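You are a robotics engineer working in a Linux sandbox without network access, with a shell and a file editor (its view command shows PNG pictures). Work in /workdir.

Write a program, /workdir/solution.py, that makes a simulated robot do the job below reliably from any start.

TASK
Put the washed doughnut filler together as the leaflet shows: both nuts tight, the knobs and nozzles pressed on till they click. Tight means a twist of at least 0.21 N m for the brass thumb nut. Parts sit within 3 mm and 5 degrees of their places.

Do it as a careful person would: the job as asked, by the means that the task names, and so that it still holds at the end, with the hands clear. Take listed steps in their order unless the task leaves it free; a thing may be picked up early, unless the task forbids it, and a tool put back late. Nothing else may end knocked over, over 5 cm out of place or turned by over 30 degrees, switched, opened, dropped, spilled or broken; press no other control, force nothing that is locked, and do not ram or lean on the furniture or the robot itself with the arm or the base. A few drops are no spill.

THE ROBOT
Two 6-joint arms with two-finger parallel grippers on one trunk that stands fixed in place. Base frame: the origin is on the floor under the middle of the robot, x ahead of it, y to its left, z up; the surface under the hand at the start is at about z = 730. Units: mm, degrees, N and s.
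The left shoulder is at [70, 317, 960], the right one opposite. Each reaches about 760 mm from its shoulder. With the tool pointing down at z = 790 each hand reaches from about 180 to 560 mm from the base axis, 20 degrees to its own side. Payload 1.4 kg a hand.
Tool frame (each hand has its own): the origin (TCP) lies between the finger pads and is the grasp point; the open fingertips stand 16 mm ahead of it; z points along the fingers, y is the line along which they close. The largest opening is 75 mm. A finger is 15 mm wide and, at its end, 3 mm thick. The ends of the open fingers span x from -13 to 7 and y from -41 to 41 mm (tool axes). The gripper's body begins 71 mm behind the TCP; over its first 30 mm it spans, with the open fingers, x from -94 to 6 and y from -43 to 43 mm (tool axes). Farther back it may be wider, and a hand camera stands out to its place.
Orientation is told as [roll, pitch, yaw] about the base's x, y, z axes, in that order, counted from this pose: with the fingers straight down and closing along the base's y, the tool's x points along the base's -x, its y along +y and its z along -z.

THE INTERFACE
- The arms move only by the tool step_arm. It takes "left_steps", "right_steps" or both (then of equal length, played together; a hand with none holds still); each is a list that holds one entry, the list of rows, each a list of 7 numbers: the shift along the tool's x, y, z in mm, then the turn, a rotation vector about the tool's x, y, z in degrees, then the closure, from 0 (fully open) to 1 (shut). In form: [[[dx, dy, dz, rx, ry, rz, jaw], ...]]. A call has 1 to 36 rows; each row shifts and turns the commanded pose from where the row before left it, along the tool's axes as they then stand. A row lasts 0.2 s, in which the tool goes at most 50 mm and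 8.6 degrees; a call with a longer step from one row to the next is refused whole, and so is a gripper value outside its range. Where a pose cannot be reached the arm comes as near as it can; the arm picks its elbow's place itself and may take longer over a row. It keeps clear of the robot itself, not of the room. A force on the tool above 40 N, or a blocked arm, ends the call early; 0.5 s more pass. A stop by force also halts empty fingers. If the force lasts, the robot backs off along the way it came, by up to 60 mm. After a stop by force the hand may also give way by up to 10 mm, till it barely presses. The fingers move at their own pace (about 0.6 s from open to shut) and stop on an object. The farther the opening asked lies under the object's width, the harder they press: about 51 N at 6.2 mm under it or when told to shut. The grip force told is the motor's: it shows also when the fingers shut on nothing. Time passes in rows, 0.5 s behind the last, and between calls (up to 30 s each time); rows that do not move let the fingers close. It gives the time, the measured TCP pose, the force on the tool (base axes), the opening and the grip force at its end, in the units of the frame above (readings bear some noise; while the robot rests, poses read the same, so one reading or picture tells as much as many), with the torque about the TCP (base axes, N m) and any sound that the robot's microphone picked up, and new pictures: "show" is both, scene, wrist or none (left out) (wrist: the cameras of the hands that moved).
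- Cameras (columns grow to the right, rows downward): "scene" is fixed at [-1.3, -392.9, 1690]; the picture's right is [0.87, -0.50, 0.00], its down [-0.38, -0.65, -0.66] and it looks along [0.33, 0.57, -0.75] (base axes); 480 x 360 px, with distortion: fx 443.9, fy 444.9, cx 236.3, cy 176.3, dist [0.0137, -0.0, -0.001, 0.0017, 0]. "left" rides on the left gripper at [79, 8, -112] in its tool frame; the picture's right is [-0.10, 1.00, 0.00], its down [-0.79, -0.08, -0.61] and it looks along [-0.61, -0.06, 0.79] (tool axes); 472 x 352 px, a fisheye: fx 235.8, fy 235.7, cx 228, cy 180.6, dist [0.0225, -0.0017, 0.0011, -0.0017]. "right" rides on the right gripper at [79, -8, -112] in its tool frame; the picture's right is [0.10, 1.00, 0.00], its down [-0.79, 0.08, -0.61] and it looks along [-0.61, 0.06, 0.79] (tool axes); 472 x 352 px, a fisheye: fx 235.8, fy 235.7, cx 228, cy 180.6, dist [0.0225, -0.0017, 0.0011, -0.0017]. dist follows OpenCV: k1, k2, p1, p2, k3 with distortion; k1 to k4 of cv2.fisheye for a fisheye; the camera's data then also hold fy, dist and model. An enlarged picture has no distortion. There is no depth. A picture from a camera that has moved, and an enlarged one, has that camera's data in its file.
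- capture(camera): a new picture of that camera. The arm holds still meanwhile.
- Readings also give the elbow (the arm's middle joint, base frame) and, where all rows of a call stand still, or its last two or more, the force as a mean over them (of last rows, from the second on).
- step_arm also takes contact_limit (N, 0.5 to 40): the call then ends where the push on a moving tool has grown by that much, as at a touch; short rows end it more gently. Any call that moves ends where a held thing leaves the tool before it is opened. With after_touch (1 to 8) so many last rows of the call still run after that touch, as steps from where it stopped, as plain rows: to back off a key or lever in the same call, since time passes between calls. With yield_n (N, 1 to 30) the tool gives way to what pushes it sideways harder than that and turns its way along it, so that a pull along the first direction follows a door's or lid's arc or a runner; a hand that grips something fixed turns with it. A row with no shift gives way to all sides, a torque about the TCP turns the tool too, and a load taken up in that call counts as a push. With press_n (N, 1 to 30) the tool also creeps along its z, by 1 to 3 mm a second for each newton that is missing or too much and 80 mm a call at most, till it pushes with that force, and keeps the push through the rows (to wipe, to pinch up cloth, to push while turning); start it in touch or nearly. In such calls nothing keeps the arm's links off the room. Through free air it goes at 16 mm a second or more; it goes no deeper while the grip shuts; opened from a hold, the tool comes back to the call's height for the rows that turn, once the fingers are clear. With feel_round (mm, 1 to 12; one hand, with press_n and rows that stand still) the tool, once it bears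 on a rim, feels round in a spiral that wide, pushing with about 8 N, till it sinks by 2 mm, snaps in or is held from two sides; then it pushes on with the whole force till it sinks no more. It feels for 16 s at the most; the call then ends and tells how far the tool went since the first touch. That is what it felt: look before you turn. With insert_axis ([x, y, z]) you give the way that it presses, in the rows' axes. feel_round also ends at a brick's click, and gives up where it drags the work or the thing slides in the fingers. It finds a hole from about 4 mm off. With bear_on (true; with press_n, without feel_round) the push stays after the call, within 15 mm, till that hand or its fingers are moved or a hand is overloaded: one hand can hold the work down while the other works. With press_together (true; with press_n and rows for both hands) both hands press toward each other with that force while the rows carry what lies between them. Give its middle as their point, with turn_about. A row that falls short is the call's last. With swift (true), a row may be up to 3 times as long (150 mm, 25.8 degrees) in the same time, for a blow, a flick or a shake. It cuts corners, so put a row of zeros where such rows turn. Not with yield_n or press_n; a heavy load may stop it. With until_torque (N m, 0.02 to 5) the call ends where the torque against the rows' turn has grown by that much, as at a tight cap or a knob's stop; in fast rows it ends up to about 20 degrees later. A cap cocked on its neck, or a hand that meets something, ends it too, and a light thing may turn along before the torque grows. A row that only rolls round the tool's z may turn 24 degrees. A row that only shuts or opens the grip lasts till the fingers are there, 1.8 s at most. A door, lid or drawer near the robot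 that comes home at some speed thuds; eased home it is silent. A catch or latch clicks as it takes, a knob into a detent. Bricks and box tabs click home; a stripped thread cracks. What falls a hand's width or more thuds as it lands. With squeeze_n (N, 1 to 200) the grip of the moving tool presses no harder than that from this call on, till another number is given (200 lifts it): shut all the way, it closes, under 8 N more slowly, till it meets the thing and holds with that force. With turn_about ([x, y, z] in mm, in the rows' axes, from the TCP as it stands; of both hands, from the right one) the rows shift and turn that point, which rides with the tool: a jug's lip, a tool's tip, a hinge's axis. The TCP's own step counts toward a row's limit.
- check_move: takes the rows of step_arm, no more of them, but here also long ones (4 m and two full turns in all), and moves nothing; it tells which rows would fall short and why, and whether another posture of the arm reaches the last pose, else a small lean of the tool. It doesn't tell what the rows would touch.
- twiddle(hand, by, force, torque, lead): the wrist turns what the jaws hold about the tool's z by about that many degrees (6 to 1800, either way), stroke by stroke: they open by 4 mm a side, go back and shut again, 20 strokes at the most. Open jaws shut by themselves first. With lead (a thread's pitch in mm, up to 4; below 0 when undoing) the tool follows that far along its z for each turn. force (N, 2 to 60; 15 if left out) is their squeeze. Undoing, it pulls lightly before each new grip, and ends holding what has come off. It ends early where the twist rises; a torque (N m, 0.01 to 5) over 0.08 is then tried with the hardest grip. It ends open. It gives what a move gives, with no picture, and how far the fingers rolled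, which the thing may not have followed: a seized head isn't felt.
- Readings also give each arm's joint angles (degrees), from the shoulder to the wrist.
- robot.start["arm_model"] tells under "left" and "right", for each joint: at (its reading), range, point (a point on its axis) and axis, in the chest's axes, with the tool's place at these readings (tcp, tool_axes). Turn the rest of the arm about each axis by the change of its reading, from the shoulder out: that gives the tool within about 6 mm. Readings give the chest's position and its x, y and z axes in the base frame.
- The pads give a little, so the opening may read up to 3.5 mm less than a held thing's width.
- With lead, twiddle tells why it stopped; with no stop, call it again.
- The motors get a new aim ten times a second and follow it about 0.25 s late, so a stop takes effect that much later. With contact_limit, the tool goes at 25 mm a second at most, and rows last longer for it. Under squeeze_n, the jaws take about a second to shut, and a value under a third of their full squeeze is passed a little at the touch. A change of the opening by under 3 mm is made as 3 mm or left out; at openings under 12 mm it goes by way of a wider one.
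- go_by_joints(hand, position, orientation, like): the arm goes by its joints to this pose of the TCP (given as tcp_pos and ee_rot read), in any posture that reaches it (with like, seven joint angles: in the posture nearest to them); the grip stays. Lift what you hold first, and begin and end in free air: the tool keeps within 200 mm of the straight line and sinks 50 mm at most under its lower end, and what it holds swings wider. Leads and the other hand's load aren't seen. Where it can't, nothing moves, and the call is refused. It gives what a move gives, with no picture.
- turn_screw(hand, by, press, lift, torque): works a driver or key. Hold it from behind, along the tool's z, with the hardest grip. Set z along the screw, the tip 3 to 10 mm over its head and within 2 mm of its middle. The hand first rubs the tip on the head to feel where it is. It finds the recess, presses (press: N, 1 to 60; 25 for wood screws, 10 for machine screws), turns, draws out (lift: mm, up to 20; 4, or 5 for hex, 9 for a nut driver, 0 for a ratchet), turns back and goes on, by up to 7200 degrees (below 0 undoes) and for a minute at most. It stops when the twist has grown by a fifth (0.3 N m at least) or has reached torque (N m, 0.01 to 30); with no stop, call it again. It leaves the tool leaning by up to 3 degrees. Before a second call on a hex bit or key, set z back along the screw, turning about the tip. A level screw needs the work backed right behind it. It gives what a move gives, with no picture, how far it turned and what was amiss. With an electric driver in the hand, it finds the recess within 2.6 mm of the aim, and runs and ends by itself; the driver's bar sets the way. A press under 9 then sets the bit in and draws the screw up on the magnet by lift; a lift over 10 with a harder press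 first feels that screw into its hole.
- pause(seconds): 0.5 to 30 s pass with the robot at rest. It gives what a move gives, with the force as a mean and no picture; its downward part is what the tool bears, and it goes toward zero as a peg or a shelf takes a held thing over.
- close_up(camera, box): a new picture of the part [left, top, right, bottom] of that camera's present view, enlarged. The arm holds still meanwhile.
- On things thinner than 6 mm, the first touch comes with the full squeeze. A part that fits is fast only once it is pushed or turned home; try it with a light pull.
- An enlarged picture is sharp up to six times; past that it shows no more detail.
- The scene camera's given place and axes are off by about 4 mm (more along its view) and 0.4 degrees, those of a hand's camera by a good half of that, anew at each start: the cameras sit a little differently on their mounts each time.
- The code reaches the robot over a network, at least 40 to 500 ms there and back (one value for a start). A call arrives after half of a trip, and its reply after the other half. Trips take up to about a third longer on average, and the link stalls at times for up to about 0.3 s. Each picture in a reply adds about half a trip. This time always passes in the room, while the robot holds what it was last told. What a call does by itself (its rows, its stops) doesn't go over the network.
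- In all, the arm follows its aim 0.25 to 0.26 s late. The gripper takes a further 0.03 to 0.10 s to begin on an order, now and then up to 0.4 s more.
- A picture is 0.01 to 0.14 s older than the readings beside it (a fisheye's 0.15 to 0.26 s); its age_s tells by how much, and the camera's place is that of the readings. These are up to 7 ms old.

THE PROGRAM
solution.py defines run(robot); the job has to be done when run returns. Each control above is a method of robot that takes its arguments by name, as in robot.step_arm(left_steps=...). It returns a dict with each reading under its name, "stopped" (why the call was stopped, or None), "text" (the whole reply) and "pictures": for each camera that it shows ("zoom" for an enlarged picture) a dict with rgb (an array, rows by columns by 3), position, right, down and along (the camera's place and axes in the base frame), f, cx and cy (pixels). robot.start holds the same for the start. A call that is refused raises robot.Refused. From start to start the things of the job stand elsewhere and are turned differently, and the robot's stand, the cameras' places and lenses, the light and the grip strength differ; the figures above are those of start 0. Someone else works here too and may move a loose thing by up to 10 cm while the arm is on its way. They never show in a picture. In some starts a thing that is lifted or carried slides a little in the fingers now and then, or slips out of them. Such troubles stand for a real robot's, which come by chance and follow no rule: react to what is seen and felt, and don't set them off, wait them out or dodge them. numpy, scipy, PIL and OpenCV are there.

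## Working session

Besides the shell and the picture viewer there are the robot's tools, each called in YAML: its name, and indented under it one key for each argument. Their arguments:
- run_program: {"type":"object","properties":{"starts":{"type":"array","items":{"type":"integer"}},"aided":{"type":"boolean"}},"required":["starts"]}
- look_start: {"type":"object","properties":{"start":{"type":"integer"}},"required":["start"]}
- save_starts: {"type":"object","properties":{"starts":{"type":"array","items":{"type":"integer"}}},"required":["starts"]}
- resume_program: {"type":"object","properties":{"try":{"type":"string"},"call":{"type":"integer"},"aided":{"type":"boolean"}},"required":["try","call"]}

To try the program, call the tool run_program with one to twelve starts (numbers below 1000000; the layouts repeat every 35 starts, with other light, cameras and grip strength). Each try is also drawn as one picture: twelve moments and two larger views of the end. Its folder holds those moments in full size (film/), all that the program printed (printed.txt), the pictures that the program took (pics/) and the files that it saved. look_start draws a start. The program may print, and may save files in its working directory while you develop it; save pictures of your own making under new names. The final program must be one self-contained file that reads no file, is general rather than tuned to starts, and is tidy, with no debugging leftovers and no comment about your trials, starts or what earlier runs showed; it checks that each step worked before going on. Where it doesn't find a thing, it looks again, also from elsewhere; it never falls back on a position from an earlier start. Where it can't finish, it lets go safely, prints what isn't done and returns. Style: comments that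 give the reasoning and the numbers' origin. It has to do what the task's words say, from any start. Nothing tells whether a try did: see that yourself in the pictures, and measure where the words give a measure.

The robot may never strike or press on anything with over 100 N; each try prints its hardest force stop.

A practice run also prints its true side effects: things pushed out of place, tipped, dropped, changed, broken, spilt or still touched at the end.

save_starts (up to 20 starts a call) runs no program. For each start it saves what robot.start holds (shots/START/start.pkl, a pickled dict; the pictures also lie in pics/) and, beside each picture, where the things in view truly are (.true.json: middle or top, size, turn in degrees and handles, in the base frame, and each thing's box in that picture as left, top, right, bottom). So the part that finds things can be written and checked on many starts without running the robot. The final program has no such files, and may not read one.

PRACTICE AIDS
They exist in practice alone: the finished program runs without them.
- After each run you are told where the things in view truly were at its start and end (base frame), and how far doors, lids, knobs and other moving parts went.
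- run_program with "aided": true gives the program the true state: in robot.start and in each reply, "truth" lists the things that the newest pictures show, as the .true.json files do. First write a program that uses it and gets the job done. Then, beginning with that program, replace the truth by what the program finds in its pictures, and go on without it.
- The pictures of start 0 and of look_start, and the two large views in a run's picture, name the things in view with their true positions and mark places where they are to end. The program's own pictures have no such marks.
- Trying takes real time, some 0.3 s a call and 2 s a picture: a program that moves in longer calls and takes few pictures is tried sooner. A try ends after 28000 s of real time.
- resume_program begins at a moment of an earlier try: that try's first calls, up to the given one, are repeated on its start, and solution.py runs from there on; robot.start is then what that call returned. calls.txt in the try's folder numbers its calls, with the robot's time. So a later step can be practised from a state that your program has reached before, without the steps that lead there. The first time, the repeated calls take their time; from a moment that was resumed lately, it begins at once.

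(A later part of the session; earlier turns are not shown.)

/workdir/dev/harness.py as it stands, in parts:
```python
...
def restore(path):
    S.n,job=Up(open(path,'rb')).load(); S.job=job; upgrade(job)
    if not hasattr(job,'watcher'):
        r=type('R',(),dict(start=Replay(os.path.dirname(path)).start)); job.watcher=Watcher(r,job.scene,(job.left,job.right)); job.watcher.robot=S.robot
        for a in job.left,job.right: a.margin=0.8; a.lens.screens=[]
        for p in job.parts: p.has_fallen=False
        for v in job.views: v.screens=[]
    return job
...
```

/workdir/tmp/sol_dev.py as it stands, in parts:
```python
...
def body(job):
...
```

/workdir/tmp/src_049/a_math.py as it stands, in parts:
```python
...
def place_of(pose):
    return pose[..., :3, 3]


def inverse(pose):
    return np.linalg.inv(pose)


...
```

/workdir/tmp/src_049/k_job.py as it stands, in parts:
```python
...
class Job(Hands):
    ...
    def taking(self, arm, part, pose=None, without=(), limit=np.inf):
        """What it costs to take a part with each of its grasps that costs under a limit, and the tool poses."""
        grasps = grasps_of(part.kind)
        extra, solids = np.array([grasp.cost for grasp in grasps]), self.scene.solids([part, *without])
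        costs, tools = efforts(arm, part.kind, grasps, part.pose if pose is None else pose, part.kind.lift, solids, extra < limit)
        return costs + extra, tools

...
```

```bash
cd /workdir && W=170 ./lg 049 31 0 700 | grep -v -e twist -e refit | tail -42; tail -22 runs/049_start31/dev.log | cut -c1-160; echo; W=170 ./lg 049 30 300 700 | grep -v -e twist -e refit | head -60
```

```text
91 gripped 17.00 19
97 inhand [ 1.27 0.08 -2.46 -0. -0. -0. ] -0.20
103 ball 0.55
103 STEP 1 put on a ball
103 plan left False 0.84 ball(292,676,739|z 0,0,1.00) (-1,0,11|z 0,0,-1.00) (475,336,785|z 0,0,1.00)
108 pick ball(291,675,739|z 0,0,1.00) (291,675,750|z 0,0,-1.00) [-1.72 -0.56 -0.21 0. 0. 0. ] 4.85
114 gripped 17.00 19
121 inhand [ 0.68 0.04 -0.74 0. -0. 0. ] 4.19
127 ball 0.66
127 STEP 2 put on a ball
127 room []
127 push fingertips inf 130 []
127 push piston 12.98 130 [[-0. -1. 0.]]
132 pick piston(570,482,794|z 0,0,1.00) (564,485,824|z 0.43,-0.25,-0.87) [ 0.75 0.26 -0.56 -0. 0.37 0.03] 7.33
136 gripped 26.00 27
137 push piston 14.87 130 [[-0. -1. 0.]]
142 scan 70 8 0.03 0
162 inspect ball [0.27] (655,284,739|z 0,0,1.00)
162 push piston 11.90 105 [[-0. -1. 0.]]
167 scan 73 6 0.03 0.01
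185 inspect ball [0.50] (658,251,739|z 0,0,1.00)
185 push piston 10.12 80 [[-0. -1. 0.]]
193 scan 70 9 0.16 0.11
214 inspect ball [0] (654,217,739|z 0,0,1.00)
214 scan 710 10 0.01 0.01
238 inspect ball [0] (656,217,739|z 0,0,1.00)
245 inhand [-0.01 0.23 -2.17 -0.11 -2.35 0.06] 17.96
249 tap [0. 0. 0.] [ 0.22 0.31 17. ] [-0.57 -0.6 4.55] [0.60 0.90 -0.50]
250 slide 2 [-1.03 0.21 1.44] 0.22 [0.50 0.80 4.30]
251 slide 2 [-0.93 0.21 1.44] 0.22 [0.40 0 3.40]
252 slide 3 [-0.87 0.07 1.04] 0.35 [-0.50 0 3.80]
255 room []
255 push fingertips inf 130 []
255 push piston 7.59 55 [[-0. -1. 0.]]
260 pick piston(570,482,794|z 0,0,1.00) (564,485,824|z 0.43,-0.25,-0.87) [ 0.29 -0.36 -0.52 0.12 0.03 -0.02] 8.04
264 gripped 26.00 27
265 push piston 7.72 55 [[-0. -1. 0.]]
280 inhand [-0.3 -0.03 -1.88 0.29 -2.33 -0.17] 17.64
284 tap [0. 0. 0.] [-0.99 -0.33 15.8 ] [-0.7 -1.24 2.92] [-4.40 -2.40 -0.70]
285 slide 2 [-0.13 -0.2 1.42] 0.06 [-0.80 -0.30 2.90]
286 slide 3 [-0.52 0.24 1.23] 0.04 [-0.90 -0.70 4.50]
290 Traceback (most recent call last):
    ~~~~^^^^^
  File "solution.py", line 8, in body
    log('STEP',i,name); job.persist(seat,action); job.done=i+1
                        ~~~~~~~~~~~^^^^^^^^^^^^^
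  File "/workdir/src/k_job.py", line 364, in persist
    return action(2.0 * min(count, 4))
  File "/workdir/src/k_job.py", line 240, in fill
    part = self.transfer(there or self.loose(seat.kind), seat, whim)
  File "/workdir/src/k_job.py", line 126, in transfer
    self.make_room(parts, whim, shunned)
    ~~~~~~~~~~~~~~^^^^^^^^^^^^^^^^^^^^^^
  File "/workdir/src/k_job.py", line 156, in make_room
    self.sweep(parts[self.chance.integers(len(parts))])
    ~~~~~~~~~~^^^^^^^^^^^^^^^^^^^^^^^^^^^^^^^^^^^^^^^^^
  File "/workdir/src/k_job.py", line 222, in sweep
    self.scene.lose(part)
    ~~~~~~~~~~~~~~~^^^^^^
  File "/workdir/src/e_scene.py", line 50, in lose
    self.things.remove(part)
    ~~~~~~~~~~~~~~~~~~^^^^^^
ValueError: list.remove(x): x not in list


304 inhand [ 0.69 0.09 -0.16 0.02 -0.45 -0.01] 9.81
306 tap [0. 0. 0.] [-0.45 -0.25 10.02] [0.39 1.09 1.06] [0.80 -0.40 1.00]
307 slide 2 [0.61 0.48 0.88] 0.15 [1.30 0 5.80]
308 slide 3 [0.41 0.58 0.8 ] 0.07 [1.00 -0.10 5.60]
313 placed [0.9 1.94 0.46] 0.35
313 STEP 8 put on a nut
313 room []
313 push fingertips inf 130 []
313 push piston 9.16 105 [[-0. -1. 0.]]
318 pick piston(302,258,789|z 0,0,1.00) (301,254,821|z 0.04,0.16,-0.99) [-0.16 0.21 0.64 0.13 0.23 -0.06] 20
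321 gripped 26.00 27
322 push piston 9.83 105 [[-0. -1. 0.]]
329 scan 88 6 0.10 0.01
344 inspect nut [0.46 0.02 0.05 0.47] (574,220,737|z 0,0,1.00)
347 ends nut(574,220,737|z 0,0,1.00) 0 0.12
347 push piston 10 80 [[-0. -1. 0.]]
352 MISHAP a pose is out of reach
358 inhand [-4.82 0.01 1.39 0.13 -7.87 -0.02] 20
363 room []
363 push fingertips inf 130 []
363 push piston 9.70 80 [[-0. -1. 0.]]
368 pick piston(299,362,789|z 0,0,1.00) (300,357,821|z -0.05,0.17,-0.98) [-3.92 9.75 0.91 -0.06 0.13 0.01] 20
371 gripped 26.00 27
372 push piston inf 130 []
372 MISHAP the nut lies where it cannot be got at
378 inhand [-0.66 -0.05 -1.25 0.3 -0.37 -0.05] 13.07
383 scan 87 6 0 0
399 inspect nut [0.37 0.38 0.38 0.38] (573,191,739|z 0.01,-0.01,1.00)
403 ends nut(573,191,739|z 0.01,-0.01,1.00) 0 0.14
403 room []
403 push fingertips inf 130 []
403 push piston inf 130 []
403 MISHAP the nut lies where it cannot be got at
403 scan 89 5 0.03 0
417 inspect nut [0.39 0.38 0.38 0.39] (574,192,737|z 0.01,0,1.00)
421 ends nut(574,192,737|z 0.01,0,1.00) 0 0.12
421 room []
421 push fingertips inf 130 []
421 push piston inf 130 []
421 MISHAP the nut lies where it cannot be got at
421 scan 89 4 0 0
433 inspect nut [0.46 0.46 0.46 0.46] (573,192,738|z 0.01,-0.01,1.00)
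436 ends nut(573,192,738|z 0.01,-0.01,1.00) 0 0.12
436 room []
436 push fingertips inf 130 []
436 push piston inf 130 []
436 MISHAP the nut lies where it cannot be got at
436 scan 89 6 0.02 0.01
452 inspect nut [0.31 0.30 0.29 0.30] (573,192,739|z 0.01,0.01,1.00)
456 ends nut(573,192,739|z 0.01,0.01,1.00) 0 0.13
456 room []
456 push fingertips inf 130 []
456 push piston inf 130 []
456 MISHAP the nut lies where it cannot be got at
456 scan 89 5 0.03 0.02
470 inspect nut [0.47 0.47 0.46 0.47] (574,192,737|z 0,0.01,1.00)
474 ends nut(574,192,737|z 0.01,0.01,1.00) 0 0.14
474 room []
474 push fingertips inf 130 []
474 push piston inf 130 []
```

```bash
cd /workdir && ls runs/049_start30 | head -30; ls runs/049_start30/film | head -20; ls runs | tail -15; ls shots | head -50 | tr '\n' ' '
```

```text
calls.txt
ck_prepared.json
ck_prepared.pkl
ck_s00.json
ck_s00.pkl
ck_s01.json
ck_s01.pkl
ck_s02.json
ck_s02.pkl
ck_s03.json
ck_s03.pkl
ck_s04.json
ck_s04.pkl
ck_s05.json
ck_s05.pkl
ck_s06.json
ck_s06.pkl
ck_s07.json
ck_s07.pkl
dev.log
film
film.png
log.pkl
ov
pics
printed.txt
solution.py
00_0s.png
01_40s.png
02_66s.png
03_110s.png
04_180s.png
05_254s.png
06_320s.png
07_442s.png
08_544s.png
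09_766s.png
10_907s.png
11_1040s.png
048_start14
048_start25
048_start44
049_start23
049_start24
049_start25
049_start26
049_start27
049_start28
049_start29
049_start30
049_start31
049_start32
049_start35
049_start77
0 1 10 11 12 13 14 15 16 17 18 19 2 3 35 36 37 38 39 4 40 41 42 43 44 45 46 47 48 49 5 50 51 52 53 54 6 7 8 9 
```

View /workdir/runs/049_start30/film.png

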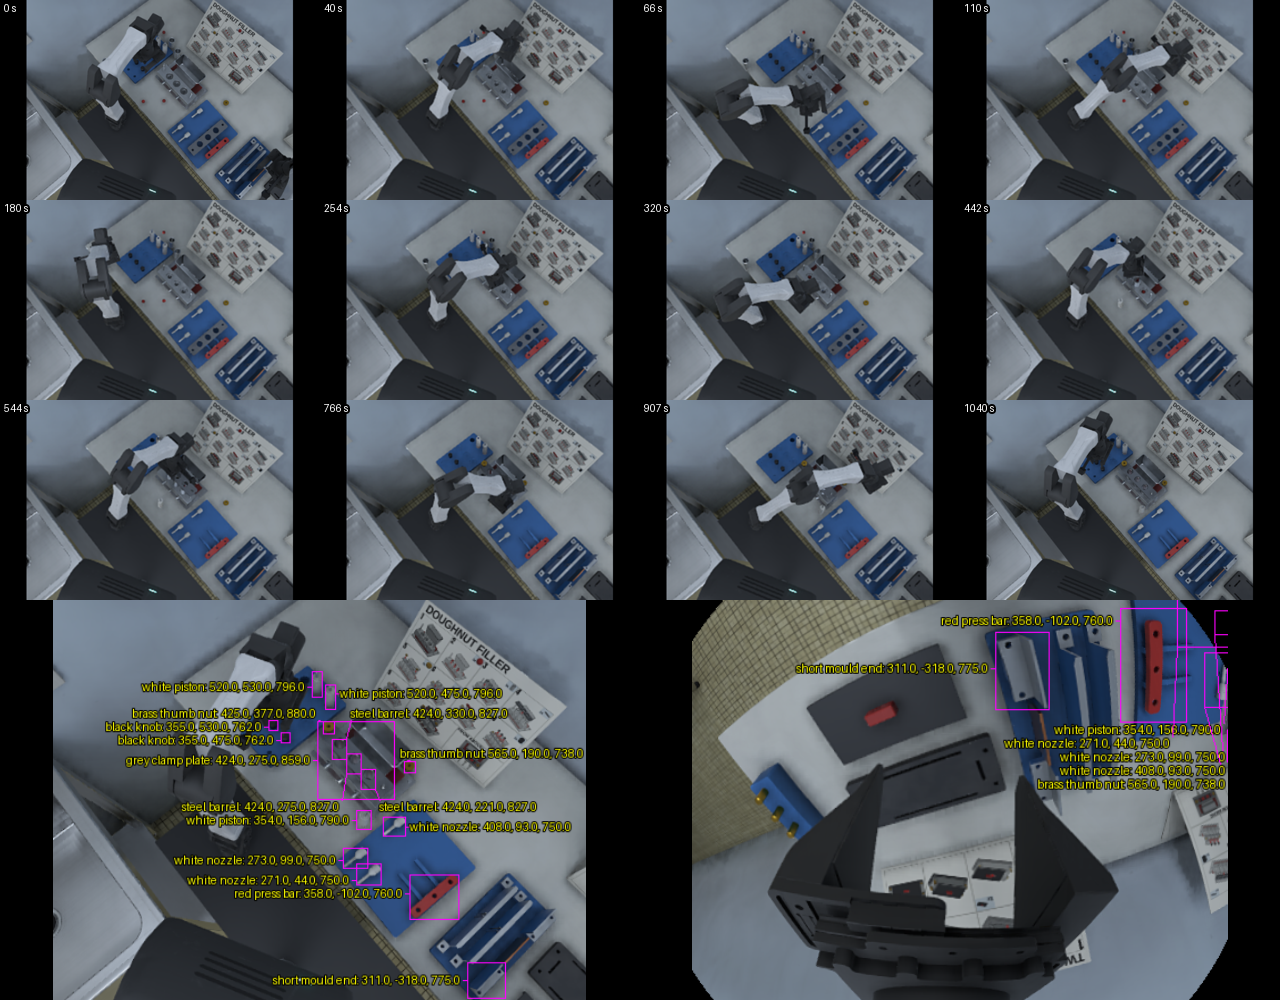

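```bash
cd /workdir && cat dev/dry.py; cat tmp/sol_dev.py; cat dev/res.py; ls runs | sed 's/_start/ /' | awk '{a[$1]=a[$1]" "$2} END{for(k in a) print k":"a[k]}' | sort | tail -22; df -h /workdir | tail -1; nproc
```

```text
"""Dry run of the geometry (plans and travels) from a checkpoint. dry.py RUNGLOB [ck] [-v]"""
import sys; sys.path.insert(0,'/workdir/dev')
import harness as H
from harness import *
V='-v' in sys.argv; OUT=[]; GEN=[]
def teleport(arm,j):
    arm.joints=arm.aims=np.array(j)
    for link,m in zip(arm.links,LINKS@turn(AXES,arm.joints)): link.motion=m
def follow(self,corners,pace,**o): teleport(self,corners[-1])
def grip(self,opening,squeeze=200): self.jaw=1-opening/75; self.opening=opening
Arm.follow=follow; Arm.grip=grip; Arm.steer=lambda *a,**k:None; Arm.settle=lambda s,t,*a:s.glide(t)
def pick(self,arm,part,grasp,tool,doubt):
    arm.grip(grasp.opening); arm.travel(tool@shift(-BACK_OFF*Z)); arm.glide(tool); arm.grip(grasp.width)
    arm.load,part.grasp=part,grasp; self.scene.reset(part,arm.hand,inverse(grasp.pose),IN_HAND)
def down(self,arm,seat): arm.glide(self.aim(arm,self.above(seat,seat.short)))
def again(self,parts,holes=()):
    for p in parts:
        if p.parent: self.scene.things.append(p); self.left.travel(self.vantages(self.left)[0])
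Job.pick=pick; Job.look_close=lambda *a:1; Job.confirm=Job.look=Job.enter=Job.click=lambda *a,**k:None; Job.slide=down; Job.push=lambda s,a,seat,*x:down(s,a,seat); Job.find_again=again
def nt(what,*a):
    if what=='plan': OUT.append('%.0f%s%s'%(a[2],'r' if a[0]=='right' else '','>' if a[1] else ''))
    if what=='room': OUT.append('[room %s]'%' '.join('%d%s'%(n,p.kind.name) for n,p in a[0]))
    if what=='push': OUT.append('[%s %s %d]'%(a[0][:3],'%.0f'%a[1],a[2]))
    if what=='travel': GEN.append(a)
    if V and what!='inhand': print('   ',what,*[fmt(x) for x in a])
H.note=nt
def dry(job):
    sc=job.scene; last=None; arm=job.left
    for seat in job.seats:
        if seat.part: continue
        OUT.append(' '+(seat.kind.name[:3]+':' if seat.kind is not last else '')); last=seat.kind
        try:
            if not job.loose(seat.kind): raise Mishap('none')
            part=job.transfer(job.loose(seat.kind),seat,0)
            if seat.kind is NOZZLE:
                inward=-job.mouth(seat)[:3,2]; costs,tools=efforts(arm,NOZZLE,PRODS,part.pose,-12*inward,sc.solids([part]))
                if not np.isfinite(costs.min()): raise Mishap('prod')
                arm.grip(0); arm.travel(shift(-12*inward)@tools[costs.argmin()]@shift(-25*Z))
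        except Mishap as m:
            OUT.append('!!'+str(m)[:30]); part=job.left.load or (job.loose(seat.kind) or [None])[0]
            if part: OUT.append(str(np.round(place_of(inverse(job.body.pose)@part.pose))))
            job.left.load=job.right.load=None; teleport(job.left,joints_of(tool_at(job.left,25,260,1000,0),job.left.shoulder))
        if part: sc.set_down(part,job.above(seat,-7.8*(seat.kind is NUT)),SUNK); seat.part=part
    g=np.array(GEN); txt=''.join(OUT)+' | gen %.1f max %d len %.0f'%(g[:,0].mean(),g[:,0].max(),g[:,1].mean()); OUT.clear(); GEN.clear(); return txt
if __name__=='__main__':
    a=[x for x in sys.argv[1:] if x!='-v']
    for d in sorted(glob.glob('/workdir/runs/'+a[0])):
        p=d+'/ck_%s.pkl'%(a[1] if len(a)>1 else 'prepared')
        if os.path.exists(p):
            t=time.time(); job=restore(p); print(os.path.basename(d),'x%.0f'%job.body.pose[0,3],dry(job),'%.0fs'%(time.time()-t),flush=True)
import sys; sys.path.insert(0,'/workdir/dev')
import harness as H
from harness import *
def body(job):
    try:
        for i,(name,seat,action) in enumerate(list(job.steps())[1:]):
            if i<getattr(job,'done',0): continue
            log('STEP',i,name); job.persist(seat,action); job.done=i+1
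            checkpoint(job,'s%02d'%i)
        log('ALL DONE'); print('all done')
    finally:
        job.withdraw()
def run(robot): H.run(robot,body)
import sys,json,glob,os
# res.py run checkpoint : point the harness at a checkpoint; prints the call number
d=glob.glob('/workdir/runs/'+sys.argv[1])[0]; p='/workdir/dev/resume.json'
c=json.load(open(p)) if os.path.exists(p) else {}
c[d.split('start')[-1].split('_')[0]]=d+'/ck_%s.pkl'%sys.argv[2]; json.dump(c,open(p,'w'))
print(os.path.basename(d),'call',json.load(open(d+'/ck_%s.json'%sys.argv[2]))[0])
028: 4
029: 4
030: 4
031: 4
032: 4
033: 4
034: 2 3 6 9
035: 2 3
036: 0 1 10 11 12 13 16 5 6 7 8 9
037: 14 15 17 18 19 4
038: 0 1 10 11 2 3 4 5 6 7 8 9
039: 11 12 13 14 16 17 18 2 38 39 45 8
040: 15 19 40 41 42 43 44 48 53 73 74 80
041: 48
042: 74
043: 48
044: 43
045: 43
046: 109 20 21 22 23 24 25 26 35 77 78 83
047: 25
048: 14 25 44
049: 23 24 25 26 27 28 29 30 31 32 35 77
/dev/vda        252G   17G   65G  21% /
2
```

```bash
cd /workdir && cat > tmp/t40.py <<'E'
import sys; sys.path.insert(0,'/workdir/dev')
import harness as H
from harness import *
H.note=lambda *a:None
best={}
for d in sorted(glob.glob('/workdir/runs/0[34]*')):
    s=int(d.split('start')[-1].split('_')[0])
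    if os.path.exists(d+'/ck_prepared.pkl') and int(os.path.basename(d)[:3])>=38: best[s%35]=d
for l in sorted(best):
    try: job=restore(best[l]+'/ck_prepared.pkl')
    except Exception as e: print(l,best[l],e); continue
    B=job.body.pose; o=[]
    for p in job.parts:
        if p.parent is job.body or p.parent is None:
            if p not in job.scene.things: o.append(p.kind.name[:3]+'?'); continue
            q=place_of(inverse(B)@p.pose)
            if q[0]>95 and abs(q[1])<175:
                c=job.taking(job.left,p)[0].min()
                o.append('%s(%d,%d,%d)%.0f'%(p.kind.name[:3],*q,c))
    print(l,os.path.basename(best[l]),'body %d %d'%tuple(B[:2,3]),'leaf %d %d'%tuple(place_of(inverse(B)@job.leaflet.pose)[:2]),' '.join(o),flush=True)
E
python tmp/t40.py
```

```text
0 049_start35 body 371 278 leaf 243 66 nut(182,-162,8)0 bar(167,49,30)0
1 038_start1 body 431 270 leaf 256 3 nut(141,-133,7)1 bar(190,142,30)0
2 039_start2 body 406 269 leaf 212 -37 bal(137,82,9)inf
3 040_start73 body 480 272 leaf 207 -58 
4 046_start109 body 393 216 leaf 246 -61 bar(183,129,29)0
5 040_start40 body 414 272 leaf 212 -97 nut(118,-143,7)2
6 040_start41 body 425 273 leaf 260 -71 nut(161,-24,7)inf
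7 049_start77 body 426 219 leaf 232 -51 nut(149,20,8)inf bar(186,-56,29)2
8 046_start78 body 352 225 leaf 257 3 nut(156,-136,8)0 bar(162,134,30)0
9 048_start44 body 418 272 leaf 247 -45 nut(167,72,8)5
10 040_start80 body 371 275 leaf 257 -8 nut(140,-149,8)0 bar(110,169,30)0
11 039_start11 body 428 235 leaf 239 48 nut(177,-64,8)inf bar(149,9,30)5
12 039_start12 body 415 279 leaf 233 -32 nut(188,-58,7)2
13 046_start83 body 416 283 leaf 192 -52 bal(175,122,9)1
14 048_start14 body 428 274 leaf 229 -96 bar(174,145,29)0
15 040_start15 body 414 266 leaf 220 28 bal(179,134,9)1 nut(121,-140,7)3 bar(168,61,30)4
16 039_start16 body 423 279 leaf 239 32 nut(134,-6,7)inf nut(194,-25,6)5 bar(188,60,29)0
17 039_start17 body 418 280 leaf 243 -9 bar(186,42,29)1
18 040_start53 body 434 279 leaf 209 25 bal(182,143,9)inf
19 040_start19 body 416 284 leaf 228 6 nut(174,-71,7)2
20 046_start20 body 461 275 leaf 206 63 
21 046_start21 body 430 275 leaf 235 -81 bal(153,71,9)inf nut(166,-55,7)inf nut(176,0,8)inf
22 046_start22 body 423 268 leaf 246 -27 
23 049_start23 body 430 273 leaf 249 0 nut(158,46,7)inf
24 049_start24 body 419 279 leaf 206 0 
25 049_start25 body 386 223 leaf 250 10 nut(162,-126,8)0 bar(191,112,30)0
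26 049_start26 body 472 272 leaf 186 43 
27 049_start27 body 427 279 leaf 243 0 bar(144,62,30)inf
28 049_start28 body 424 275 leaf 239 -73 bal? bar(163,22,29)inf
29 049_start29 body 372 274 leaf 245 82 bal(152,79,9)2 bar(161,149,30)0
30 049_start30 body 433 278 leaf 240 -53 nut(140,-31,7)inf bar(140,144,30)0
31 049_start31 body 475 281 leaf 257 -24 bal(177,33,9)inf bar(170,120,29)1
32 049_start32 body 420 226 leaf 216 90 
```

```bash
cd /workdir && ls runs/049_start31/ov | awk -F'[a-z.]' '$1>=208 && $1<=240' | tr '\n' ' '; cat tmp/sh.py; python tmp/sh.py 049:31 212-214,236-238 4 1400
```

```text
0209.jpg 0211.jpg 0213.jpg 0214i.jpg 0216.jpg 0218.jpg 0220.jpg 0222.jpg 0224.jpg 0226.jpg 0228.jpg 0230.jpg 0232.jpg 0234.jpg 0237.jpg 0238i.jpg 0240.jpg import sys,glob,cv2,numpy as np
# sh.py run first last [cols] [scale]
run=glob.glob('/workdir/runs/%03d_start%s'%(int(sys.argv[1].split(':')[0]),(sys.argv[1].split(':')+['*'])[1]))[0]
sel=sys.argv[2]
fs=sorted(glob.glob(run+'/ov/*.jpg'))
def keep(f):
    b=f.split('/')[-1][:-4]; n=int(b[:4])
    if sel=='i': return b.endswith('i')
    for p in sel.split(','):
        a=p.split('-')
        if int(a[0])<=n<=int(a[-1]): return True
fs=[f for f in fs if keep(f)]
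cols=int(sys.argv[3]) if len(sys.argv)>3 else 3; w=int(sys.argv[4]) if len(sys.argv)>4 else 500
ims=[]
for f in fs:
    im=cv2.imread(f); s=w/im.shape[1]; im=cv2.resize(im,None,fx=s,fy=s,interpolation=cv2.INTER_AREA); im=cv2.convertScaleAbs(im,alpha=1.25)
    cv2.putText(im,f.split('/')[-1][:-4],(4,16),0,.55,(0,255,255),2); ims.append(im)
h=max(i.shape[0] for i in ims); ims=[np.pad(i,((0,h-i.shape[0]),(0,w-i.shape[1]),(0,0))) for i in ims]
while len(ims)%cols: ims.append(ims[0]*0)
cv2.imwrite('/workdir/tmp/s.png',np.vstack([np.hstack(ims[i:i+cols]) for i in range(0,len(ims),cols)]))
```

View /workdir/tmp/s.png

```text
read_image /workdir/tmp/s.png failed: ret.returncode=1, ret.stderr=b'convert: the picture is 5600x1400 pixels; each side may be at most 4096\n'
```

```bash
cd /workdir && python tmp/sh.py 049:31 212-214,236-238 2 520
```

```text
(no output)
```

View /workdir/tmp/s.png

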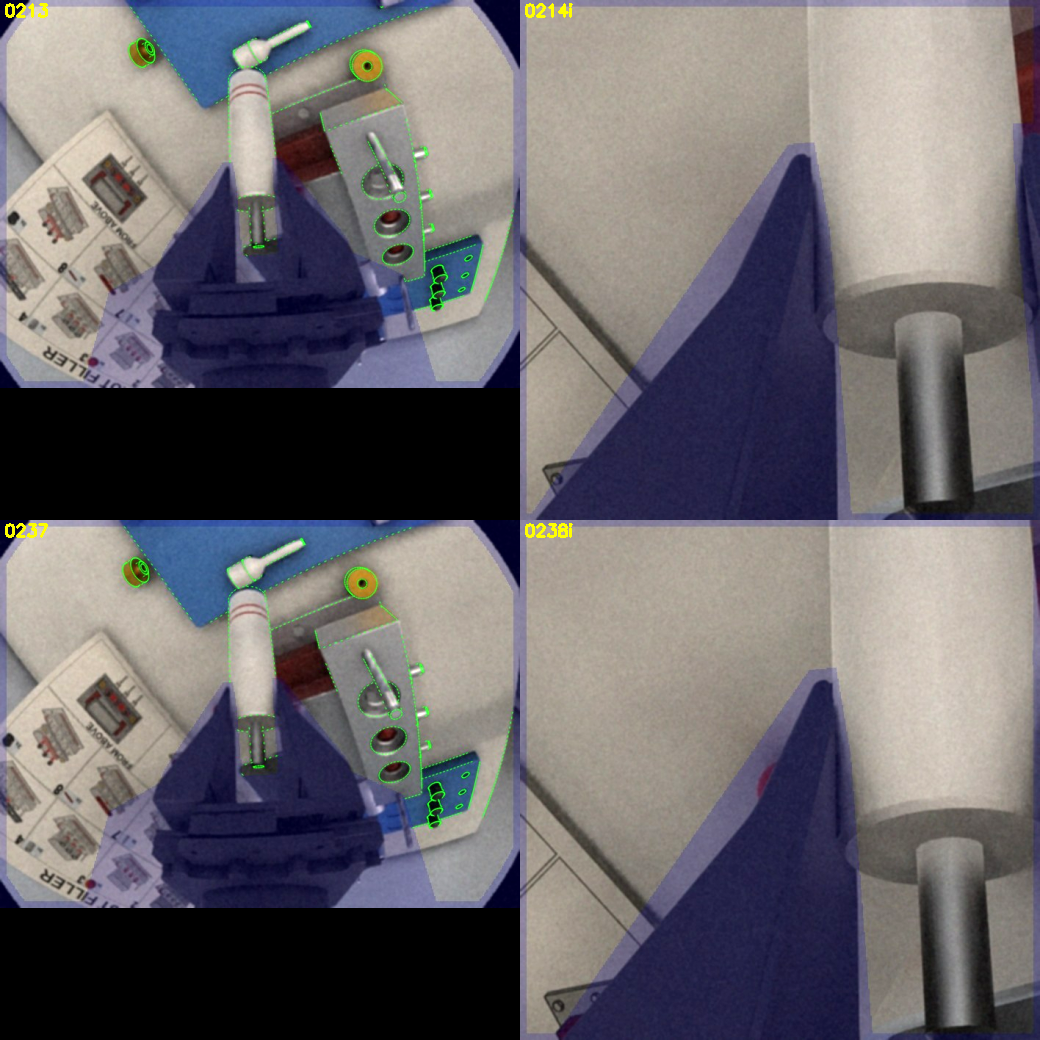

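```bash
cd /workdir && cat src/d_view.py; sed -n 1,200p src/b_shape.py
```

```text
# ---------------------------------------------------------------------------------------------
# Pictures
# ---------------------------------------------------------------------------------------------
class View:
    """One picture, and the frame of the camera that took it."""

    def __init__(self, picture, camera, blinds=(), white=None, screens=()):
        """Blinds are the corners of things right before the lens, screens the solids of the robot farther off."""
        self.camera, self.pose, self.screens = camera, camera.pose, list(screens)
        self.focal = np.array([picture["f"], picture.get("fy", picture["f"])], np.float32)
        self.centre = np.array([picture["cx"], picture["cy"]], np.float32)
        self.fisheye = picture["dist"] if picture.get("model") == "fisheye" else None
        rgb = cv2.GaussianBlur(picture["rgb"].astype(np.float32), (0, 0), 0.7)
        self.white = white_of(rgb) if white is None else white
        self.image = np.clip(rgb * (130 / self.white), 0, 255).astype(np.uint8)
        self.grain = 0.4 + 1.5 * np.percentile(norm(np.diff(rgb[::3], axis=1) * 130 / self.white), 35) / 3 ** 0.5
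        self.clear = np.zeros(rgb.shape[:2], np.uint8)
        self.clear[4:-4, 4:-4] = 1
        if self.fisheye is not None:   # the lens leaves the corners black, from 1.15 f on
            self.clear &= norm(np.indices(self.clear.shape).T - self.centre[::-1]).T < 1.13 * self.focal[0]
        for corners in blinds:
            hull = cv2.convexHull(np.clip(self.project(corners), -3000, 3000).astype(np.int32))
            cv2.fillConvexPoly(self.clear, hull, 0)
        self.clear = cv2.erode(self.clear, np.ones((5, 5), np.uint8))
        self.fresh, self.maps = self.clear, {}

    def kept(self, camera, outlines):
        """The view for a later search, blind to the edges that known things account for."""
        view = copy.copy(self)
        view.camera, view.maps, view.fresh = camera, {}, self.fresh.copy()
        for points, tangents, step in outlines:
            ends = self.project(points[:, None] + 0.6 * step * tangents[:, None] * [[-1], [1]])
            cv2.polylines(view.fresh, np.round(ends).astype(np.int32), False, 0, 4)
        return view

    @property
    def eye(self):
        return place_of(self.pose)

    def project(self, points):
        local = (points - self.eye.astype(points.dtype)) @ self.pose[:3, :3].astype(points.dtype)
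        if self.fisheye is None:
            scale = 1 / np.maximum(local[..., 2], 1e-3)
        else:
            off_axis = np.hypot(local[..., 0], local[..., 1]) + 1e-6
            theta = np.arctan2(off_axis, local[..., 2])
            k1, k2, k3, k4 = map(float, self.fisheye)
            square = np.minimum(theta * theta, 1.5)
            scale = theta * (1 + square * (k1 + square * (k2 + square * (k3 + square * k4)))) / off_axis
        return local[..., :2] * scale[..., None] * self.focal + self.centre

    def cell(self, pixels):
        """Row and column of the nearest pixel; outside the picture, of its (masked) border."""
        height, width = self.clear.shape
        return (np.clip(pixels[..., 1] + 0.5, 0, height - 1).astype(int),
                np.clip(pixels[..., 0] + 0.5, 0, width - 1).astype(int))

    def shows(self, points):
        return (self.clear[self.cell(self.project(points))] > 0) & in_sight(self.screens, points, self.eye)

    def tint(self, points, colour):
        """How like a colour the picture is at these points, from 0 to 1."""
        rgb = self.image[self.cell(self.project(points))] + 3.0
        return np.exp(-0.5 * (norm(rgb / rgb.sum(-1, keepdims=True) - colour) / 0.13) ** 2)

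    def lines(self, points, tangents):
        """Where edge samples show: pixels, and unit vectors along and across the edge."""
        pixels = self.project(points)
        along = unit(self.project(points + 0.1 * tangents) - pixels)
        return pixels, along, along[..., ::-1] * [-1, 1]

    def edges_near(self, lines, doubt):
        """For each sample, how far across it the likeliest edge lies (px) and its weight (0 to 1)."""
        pixels, along, across = lines
        half = int(min(26, 2.5 * doubt.max() + 3))
        steps = np.arange(-half, half + 1.0)
        spots = np.float32(pixels[:, None] + steps[:, None] * across[:, None])
        picture = self.image.astype(np.float32)
        before, middle, after = (cv2.remap(picture, spots + np.float32(side * along[:, None]), None,
                                           cv2.INTER_LINEAR, borderMode=cv2.BORDER_REPLICATE)
                                 for side in (-1.5, 0, 1.5))
        profile = (before + middle + after) / 3
        # Grey levels per pixel across the edge, less what an edge of another direction would add.
        slope = (norm(profile[:, 2:] - profile[:, :-2]) / 2 - 0.2 * norm(after - before)[:, 1:-1]) / 3 ** 0.5
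        left, here, right = slope[:, :-2], slope[:, 1:-1], slope[:, 2:]
        peaks = here * (here >= left) * (here >= right)
        steps = steps[2:-2]
        best = np.argmax(np.minimum(peaks, 12) * np.exp(-0.5 * (steps / doubt[:, None]) ** 2), 1)
        left, here, right, peak = (a[np.arange(len(best)), best] for a in (left, here, right, peaks))
        miss = steps[best] + np.clip(0.5 * (left - right) / (left - 2 * here + right - 1e-6), -0.5, 0.5)
        return miss, self.strength(peak) / (1 + (miss / (0.8 * doubt)) ** 2) ** 2

    def strength(self, slope):
        """0 for a slope that the picture's grain may give, 1 for one that is surely an edge."""
        return np.clip((slope - self.grain) / (1 + self.grain), 0, 1)

    def edge_maps(self, slack):
        """For each of 8 directions: is there such an edge within `slack` px, beyond chance?"""
        if slack not in self.maps:
            dx, dy = (cv2.Sobel(self.image, cv2.CV_32F, 1 - i, i, scale=1 / 8) for i in (0, 1))
            xx, xy, yy = ((a * b).mean(2) for a, b in ((dx, dx), (dx, dy), (dy, dy)))
            layers = []
            for a in np.arange(8) * np.pi / 8:
                square = np.abs(xx * np.cos(a) ** 2 + xy * np.sin(2 * a) + yy * np.sin(a) ** 2)
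                slope = np.sqrt(square) - 2 * np.sqrt(np.abs(xx + yy - square))
                layer = np.float32(self.strength(slope) * self.fresh)
                layer = cv2.dilate(layer, np.ones((2 * slack - 1,) * 2, np.uint8))
                layers.append(cv2.GaussianBlur(layer, (0, 0), 0.6 * slack))
            layers = np.array(layers)
            self.maps[slack] = np.int8(100 * (layers - 0.7 * layers.mean(0)))
        return self.maps[slack]

    def busy(self, points):
        """How much unexplained edge there is within some 10 px of each point."""
        if "busy" not in self.maps:
            self.maps["busy"] = cv2.blur(self.edge_maps(2).max(0).clip(0).astype(np.uint8), (21, 21))
        return self.maps["busy"][self.cell(self.project(points))] / 100

    def votes(self, points, tangents, offsets, slack):
        """The summed edge evidence for an outline at each of many offsets, and the samples' count."""
        across = self.lines(points, tangents)[2]
        layer = np.round(np.arctan2(across[:, 1], across[:, 0]) * 8 / np.pi).astype(int) % 8
        row, column = self.cell(self.project(np.float32(points) + np.float32(offsets[:, None])))
        clear = self.fresh[row, column]
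        return (self.edge_maps(slack)[layer, row, column] * clear).sum(1) / 100, clear.sum(1)


def camera_of(picture):
    """The pose of the camera that took a picture, as the robot tells it."""
    pose = shift(picture["position"])
    pose[:3, :3] = Rotation.from_matrix(np.transpose([picture[k] for k in ("right", "down", "along")])).as_matrix()
    return pose


def white_of(rgb):
    """The bench's colour: that of the bright and nearly grey pixels."""
    pixels = rgb[::4, ::4].reshape(-1, 3)
    pixels = pixels[np.ptp(pixels, axis=1) < 0.22 * pixels.max(1)]
    bright = pixels.sum(1)
    return np.median(pixels[bright > 0.6 * np.percentile(bright, 90)], 0) + 1


# ---------------------------------------------------------------------------------------------
# Shapes: what a thing fills (for clearance and sight lines) and which edges it shows.
# ---------------------------------------------------------------------------------------------
class Shape:
    """Boxes and cylinders, with samples (point, tangent) along the edges worth looking for."""

    def __init__(self, step=5.0, side_step=None):
        self.step, self.side_step = step, side_step or step
        self.solids = []   # (frame, half sizes, is a cylinder along the frame's z)
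        self.cones = []    # (frame, r0, z0, r1, z1): round faces, whose outline depends on the view
        self.edges = np.zeros((0, 9))    # point, tangent, and for a hole's rim the normal of its face
        self.radius = 0    # of a ball

    def line(self, a, b):
        a, b = np.array(a, float), np.array(b, float)
        count = max(2, int(norm(b - a) / self.step))
        shares = np.linspace(0.06, 0.94, count)[:, None]   # corners are rounded
        self.add_edges(np.eye(4), a + shares * (b - a), np.tile(unit(b - a), (count, 1)))

    def ring(self, centre, radius, frame=np.eye(4), count=None, face=0):
        """A circle round the frame's z; that of a hole lies in a face that looks up (1) or down (-1)."""
        around = circle(count or max(12, int(8 * radius / self.step)))
        self.add_edges(frame, np.array(centre) + radius * around, np.cross(Z, around), face)

    def add_edges(self, frame, points, tangents, face=0):
        rows = np.hstack([apply(frame, points), tangents @ frame[:3, :3].T, 0 * points + face * frame[:3, 2]])
        self.edges = np.vstack([self.edges, rows])

    def box(self, xs, ys, zs, rims=(), corners=False, frame=np.eye(4)):
        """A box; `rims` are the heights at which its outline counts as an edge."""
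        low, high = np.array([xs, ys, zs], float).T
        self.solids.append((frame @ shift((low + high) / 2), (high - low) / 2, False))
        for z in rims:
            for i in (0, 1):
                self.line((xs[0], ys[i], z), (xs[1], ys[i], z))
                self.line((xs[i], ys[0], z), (xs[i], ys[1], z))
        if corners:
            for x, y in itertools.product(xs, ys):
                self.line((x, y, zs[0]), (x, y, zs[1]))

    def lathe(self, sections, rings=(), frame=np.eye(4)):
        """A round thing along the frame's z: sections (r0, z0, r1, z1) and edge rings (r, z)."""
        for r0, z0, r1, z1 in sections:
            r = (r0 + r1) / 2
            self.solids.append((frame @ shift((z0 + z1) / 2 * Z), np.array([r, r, (z1 - z0) / 2]), True))
            self.cones.append((frame, r0, z0, r1, z1))
        for r, z in rings:
            self.ring(z * Z, r, frame)

    def outline(self, pose, eye):
        """Points and tangents of all edges, hidden or not, at a pose (or a stack) from the eye."""
        eye = apply(inverse(pose), eye[None])
        spots, ways, faces = np.split(self.edges, 3, 1)
        # A hole that is seen from under 12 degrees is no more than a line, so it is sunk out of sight.
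        points = [spots - 3 * faces * ((unit(eye - spots) * faces).sum(-1, keepdims=True) < 0.2)]
        tangents = [np.broadcast_to(ways, points[0].shape)]
        for frame, r0, z0, r1, z1 in self.cones:
            local = apply(inverse(frame), eye)
            # The sight line grazes a cone along the two generators at this angle from the eye.
            level = r0 + (r1 - r0) / (z1 - z0) * (local[..., 2] - z0)
            graze = np.arccos(np.clip(level / (norm(local[..., :2]) + 1e-6), -1, 1))
            shares = np.linspace(0.1, 0.9, max(2, int((z1 - z0) / self.side_step)))[:, None]
            for side in (-1, 1):
                a = np.arctan2(local[..., 1], local[..., 0]) + side * graze
                out = np.stack([np.cos(a), np.sin(a), 0 * a], -1)
                along = (r1 - r0) * out + (z1 - z0) * Z
                points.append(apply(frame, r0 * out + z0 * Z + shares * along))
                tangents.append(np.broadcast_to(unit(along) @ frame[:3, :3].T, points[-1].shape))
        if self.radius:
            sight, share = unit(eye), self.radius / norm(eye)[..., None]
            across = unit(np.cross(sight, [0.01, 1, 0]))
            around = circle(24)
            out = around[:, :1] * across + around[:, 1:2] * np.cross(sight, across)
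            points.append(self.radius * (share * sight + np.sqrt(np.abs(1 - share ** 2)) * out))
            tangents.append(np.cross(sight, out))
        return (apply(pose, np.concatenate(points, -2)),
                np.concatenate(tangents, -2) @ np.swapaxes(pose[..., :3, :3], -1, -2))

    @property
    def skin(self):
        """Points well inside the shape, at which a picture should have its colour."""
        spots = np.vstack([0.55 * np.eye(3), -0.55 * np.eye(3)])
        return np.concatenate([apply(frame, spots * half) for frame, half, _ in self.solids])

    def hull(self):
        """Points all over the surface, some 12 mm apart."""
        points = []
        for frame, half, is_round in self.solids:
            xs, ys, zs = (np.linspace(-h, h, 2 + int(h / 7)) for h in half)
            section = half[0] * circle(8) if is_round else lattice(xs, ys, [0])
            points += [apply(frame, section + z * Z) for z in zs]
        return np.concatenate(points)

    def solids_at(self, pose):
        return [(pose @ frame, half, is_round) for frame, half, is_round in self.solids]


def circle(count):
    a = np.arange(count) * 2 * np.pi / count
    return np.stack([np.cos(a), np.sin(a), 0 * a], 1)


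def gap(solids, points, reach=30.0):
    """Each point's distance from the nearest solid: below 0 inside, `reach` at the most."""
    flat = points.reshape(-1, 3)
    x, y, z = np.ascontiguousarray(flat.T, np.float32)
    spans = [(c.min() - reach, c.max() + reach) for c in (x, y, z)]
    result = np.full(len(flat), float(reach))
    for frame, half, is_round in solids:
        middle, size = place_of(frame), np.abs(frame[:3, :3]) @ half
        if any(m + s < low or m - s > high for m, s, (low, high) in zip(middle, size, spans)):
            continue
        low, high = np.float32(middle - size - reach), np.float32(middle + size + reach)
        near = np.flatnonzero((z < high[2]) & (z > low[2]) & (x < high[0]) & (x > low[0])
                              & (y < high[1]) & (y > low[1]))
        local = np.abs((flat[near] - middle) @ frame[:3, :3])
        over = local - half
        if is_round:
            over = np.stack([norm(local[:, :2]) - half[0], over[:, 2]], 1)
        result[near] = np.minimum(result[near], norm(np.maximum(over, 0)) + np.minimum(over.max(1), 0))
    return result.reshape(points.shape[:-1])


def in_sight(solids, points, eye, skin=0.7):
    """Which points the eye sees. Solids lose a thin skin, so that their own edges show."""
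    flat = points.reshape(-1, 3)
    seen = np.ones(len(flat), bool)
    rays = unit(flat - eye) if solids else None
    for frame, half, is_round in solids:
        to_middle = place_of(frame) - eye
        near = np.flatnonzero(seen & (rays @ to_middle > np.sqrt(max(0, to_middle @ to_middle - half @ half)))
                              if to_middle @ to_middle > half @ half else seen)
        if not len(near):
            continue
        start = -to_middle @ frame[:3, :3]
        way = (flat[near] - eye) @ frame[:3, :3] + 1e-9
        inner = np.maximum(half - skin, 0.1)
        a, b = (-inner - start) / way, (inner - start) / way
        enter, leave = np.minimum(a, b).max(1), np.maximum(a, b).min(1)
        if is_round:
            square = (way[:, :2] ** 2).sum(1)
            middle = -(way[:, :2] @ start[:2]) / square
            root = np.sqrt(np.maximum(middle ** 2 - (start[:2] @ start[:2] - inner[0] ** 2) / square, 0))
            enter, leave = np.maximum(enter, middle - root), np.minimum(leave, middle + root)
        seen[near] = ~((enter < leave) & (enter < 1) & (leave > 0))
    return seen.reshape(points.shape[:-1])
```

```bash
cd /workdir && W=190 ./lg 049 35 830 1000 | grep -v -e twist | head -60; echo; W=190 ./lg 049 25 880 1000 | grep -v -e twist -e refit | head -50
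```

```text
835 refit nozzle(294,278,780|z -1.00,0,0) [0.44 0.42 0.41 0.41 0.42 -0.38 -0.45]
835 half on [-0.21 -0.11 5.63] 0.15
835 prod [0.27 0.13] (254,283,785|z 0.16,0,-0.99)
840 touch [ 1.87 -0.61 -0.51]
841 call step_arm heard: snap F=[-0, -0, -0.9] T=[0.03, 0.08, -0.02] w=0.0
841 thrust 13 1 (261,281,786|z 0.18,0,-0.98)
845 refit nozzle(299,278,782|z -1.00,-0.01,0) [0.40 0.40 0.40 0.42 0.33 -0.48]
845 placed [1.98 0.46 1.13] 0.51
845 STEP 22 put on a nozzle
845 plan left True 7.97 nozzle(308,30,751|z -1.00,0,0.01) (11,0,-20|z -1.00,0,-0.09) (444,85,750|z -1.00,0,0)
849 refit nozzle(308,30,751|z -1.00,0,0.01) [0.50 0.50 0.44 0.49 0.37 -0.57]
849 pick nozzle(308,30,751|z -1.00,0,0.01) (329,30,762|z 0.07,0,-1.00) [ 0.01 0.32 -0.1 -0. 0.2 -0.19] 3.89
852 gripped 21.10 22
857 refit nozzle(448,84,766|z -1.00,0,-0.03) [0.43 0.50 0.48 0.36 0.36 -0.45 -0.48]
860 refit nozzle(445,85,758|z -1.00,0,0) [0.54 0.54 0.49 0.51 0.32 -0.48 -0.53]
860 inhand [-0.64 -0.2 0.38 0.01 -1.39 0.08] 3.52
868 refit nozzle(444,85,750|z -1.00,0,0) [0.50 0.50 0.47 0.49 0.48 -0.43 -0.49]
868 plan left False 4.87 nozzle(444,85,750|z -1.00,0,0) (11,0,33|z -0.98,0,-0.22) (300,333,780|z -1.00,0,0)
873 refit nozzle(444,85,750|z -1.00,0,0) [0.51 0.51 0.48 0.44 0.09 -0.38 -0.56]
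873 pick nozzle(444,85,750|z -1.00,0,0) (411,85,761|z 0.21,0,-0.98) [ 0.28 -0.16 0.31 -0. -0.02 -0.06] 3.01
877 gripped 6.70 7.80
882 refit nozzle(265,333,780|z -1.00,0,0) [0.28 0.26 0.27 0.26 0.15 -0.01 -0.42]
885 refit nozzle(275,332,780|z -1.00,0,0.04) [0.46 0.47 0.41 0.48 0.34 -0.52 -0.37]
885 inhand [ 1.19 0.02 -0.31 0.04 2.29 0.16] 6.27
889 tap [0. 0. 0.] [-0.64 -0.35 19.89] [-0.31 -0.51 11.5 ] [-2.50 0 0.50]
890 slide 2 [-0.35 -0.61 10.24] 1.08 [-4.10 -0.20 0.90]
891 slide 6 [-0.03 -0.91 4.95] 0.60 [-6.70 0.70 -0.50]
892 slide 6 [-0.03 -0.91 4.95] 0.60 [-6.70 -0.10 0.30]
894 refit nozzle(292,332,782|z -1.00,0,0.02) [0.35 0.38 0.34 0.35 0.28 -0.42 -0.32]
894 on [ 1.63 -0.87 7.43] 1.34
894 MISHAP the nozzle sticks on its way in
900 refit nozzle(452,82,762|z -1.00,0,0.01) [0.37 0.59 0.45 0.61 0.35 -0.58 -0.47]
903 refit nozzle(442,85,757|z -1.00,0,-0.05) [0.43 0.50 0.50 0.47 0.43 -0.49 -0.36]
903 inhand [-3.62 0.01 2.49 -0.07 -2.91 -0.26] 6.04
907 plan left False 5.11 nozzle(444,85,750|z -1.00,0,0) (11,0,33|z -0.98,0,-0.22) (300,333,780|z -1.00,0,0)
912 refit nozzle(444,83,750|z -1.00,0,0.01) [0.53 0.54 0.52 0.51 0.22 -0.47 -0.57]
912 pick nozzle(444,83,750|z -1.00,0,0.01) (411,83,761|z 0.21,0,-0.98) [ 0.69 -1.57 -0.31 0. 0.39 -0.13] 2.80
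915 gripped 6.70 7.80
920 refit nozzle(263,332,782|z -1.00,0,0.06) [0.24 0.24 0.28 0.16 0.24 -0.03 -0.39]
920 MISHAP a pose is out of reach
920 MISHAP a pose is out of reach
920 MISHAP a pose is out of reach
920 MISHAP a pose is out of reach
920 MISHAP a pose is out of reach
920 MISHAP a pose is out of reach
920 MISHAP a pose is out of reach
924 refit nozzle(445,83,765|z -1.00,0,-0.06) [0.26 0.55 0.48 0.30 0.58 -0.58]
927 refit nozzle(446,85,756|z -1.00,0,-0.01) [0.55 0.55 0.60 0.40 0.36 -0.57 -0.45]
927 inhand [-0.98 0.04 1.69 0.01 -3.17 0.06] 5.19
932 Traceback (most recent call last):

883 plan left False 3.42 nozzle(410,6,750|z -0.97,0.23,-0.01) (10,0,30|z -0.97,0,-0.26) (316,279,780|z -1.00,0.01,0)
887 pick nozzle(409,6,751|z -0.97,0.23,-0.02) (379,13,761|z 0.27,-0.06,-0.96) [-0.65 0.18 0.25 -0.22 -0.9 -0.03] 3.41
892 gripped 6.50 7.80
900 inhand [-0.49 0.06 1.4 -0.01 -0.53 -0.03] 6.28
904 tap [0. 0. 0.] [-0.71 -0.27 19.77] [-0.07 0.32 12.37] [-1.10 -0.10 -0.70]
905 slide 2 [-0.72 0.9 9.62] 1.18 [-4.80 -0.30 2.80]
906 slide 6 [0.06 0.58 4.66] 0.26 [-5.60 -1.10 -0.90]
907 slide 6 [0.07 0.85 4.55] 0.29 [-6.10 -1.20 -1.80]
909 on [0.59 0.96 7.04] 3.43
909 MISHAP the nozzle sticks on its way in
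915 inhand [-0.21 0.09 0.36 -0. 1.06 -0. ] 1.49
920 plan left False 4.80 nozzle(408,6,750|z -0.97,0.23,0) (10,0,30|z -0.97,0,-0.26) (316,279,780|z -1.00,0.01,0)
924 pick nozzle(410,6,751|z -0.98,0.22,-0.02) (380,13,761|z 0.27,-0.06,-0.96) [ 1.77 0.24 0.31 -0.23 -1.04 0.5 ] 3.22
928 gripped 6.50 7.80
936 inhand [ 0.62 0.03 0.14 0. -0.66 0.02] 4.51
939 tap [0. 0. 0.] [ 0.62 -0.01 19.19] [ 0. 0.26 11.66] [-1.90 -0.70 -1.90]
940 slide 2 [0.49 0.64 9.67] 1.16 [-4.70 -1.40 2.70]
941 slide 6 [0.35 0.88 4.31] 0.27 [-6.80 -0.60 -0.20]
942 slide 6 [0.35 0.81 4.21] 0.25 [-6.60 -0.20 -0.90]
944 on [0.3 1. 5.98] 3.44
950 half on [0.09 0.09 6.27] 0.25
950 prod [0.07 0.04] (269,284,785|z 0.16,0,-0.99)
955 touch [ 2.3 -0.32 -0.94]
956 call step_arm heard: snap F=[0, -0, -1.3] T=[0.04, 0.08, 0.02] w=0.0
956 thrust 13 1 (276,282,786|z 0.18,0,-0.98)
960 placed [ 0.82 -0.26 0.59] 1.60
960 STEP 23 put on a nozzle
960 plan left True 6.48 nozzle(276,37,751|z -0.97,0.23,0.01) (11,0,-20|z -1.00,0,-0.09) (408,6,750|z -0.97,0.23,0)
965 pick nozzle(277,38,750|z -0.97,0.23,0.01) (296,33,761|z 0.07,-0.02,-1.00) [ 0.33 0.23 -0.57 0.05 0.18 -0.21] 3.48
968 gripped 21.00 22
974 inhand [ 0.39 0.27 -2.9 0.02 2.69 0.17] 1.56
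981 plan left False 3.37 nozzle(408,7,750|z -0.98,0.20,0) (11,0,33|z -0.98,0,-0.22) (315,169,780|z -1.00,0.01,0)
985 pick nozzle(409,7,750|z -0.98,0.21,0.01) (376,13,761|z 0.20,-0.04,-0.98) [ 0.64 0.07 0.31 0.05 0.26 -0.17] 3.38
990 gripped 6.50 7.80
998 inhand [-0.07 0.07 1.21 -0.02 0.28 -0.09] 5.71
1000 tap [0. 0. 0.] [-0.45 -0.17 18.28] [-0.24 -0.01 11.54] [-1.10 0.10 0.40]
```

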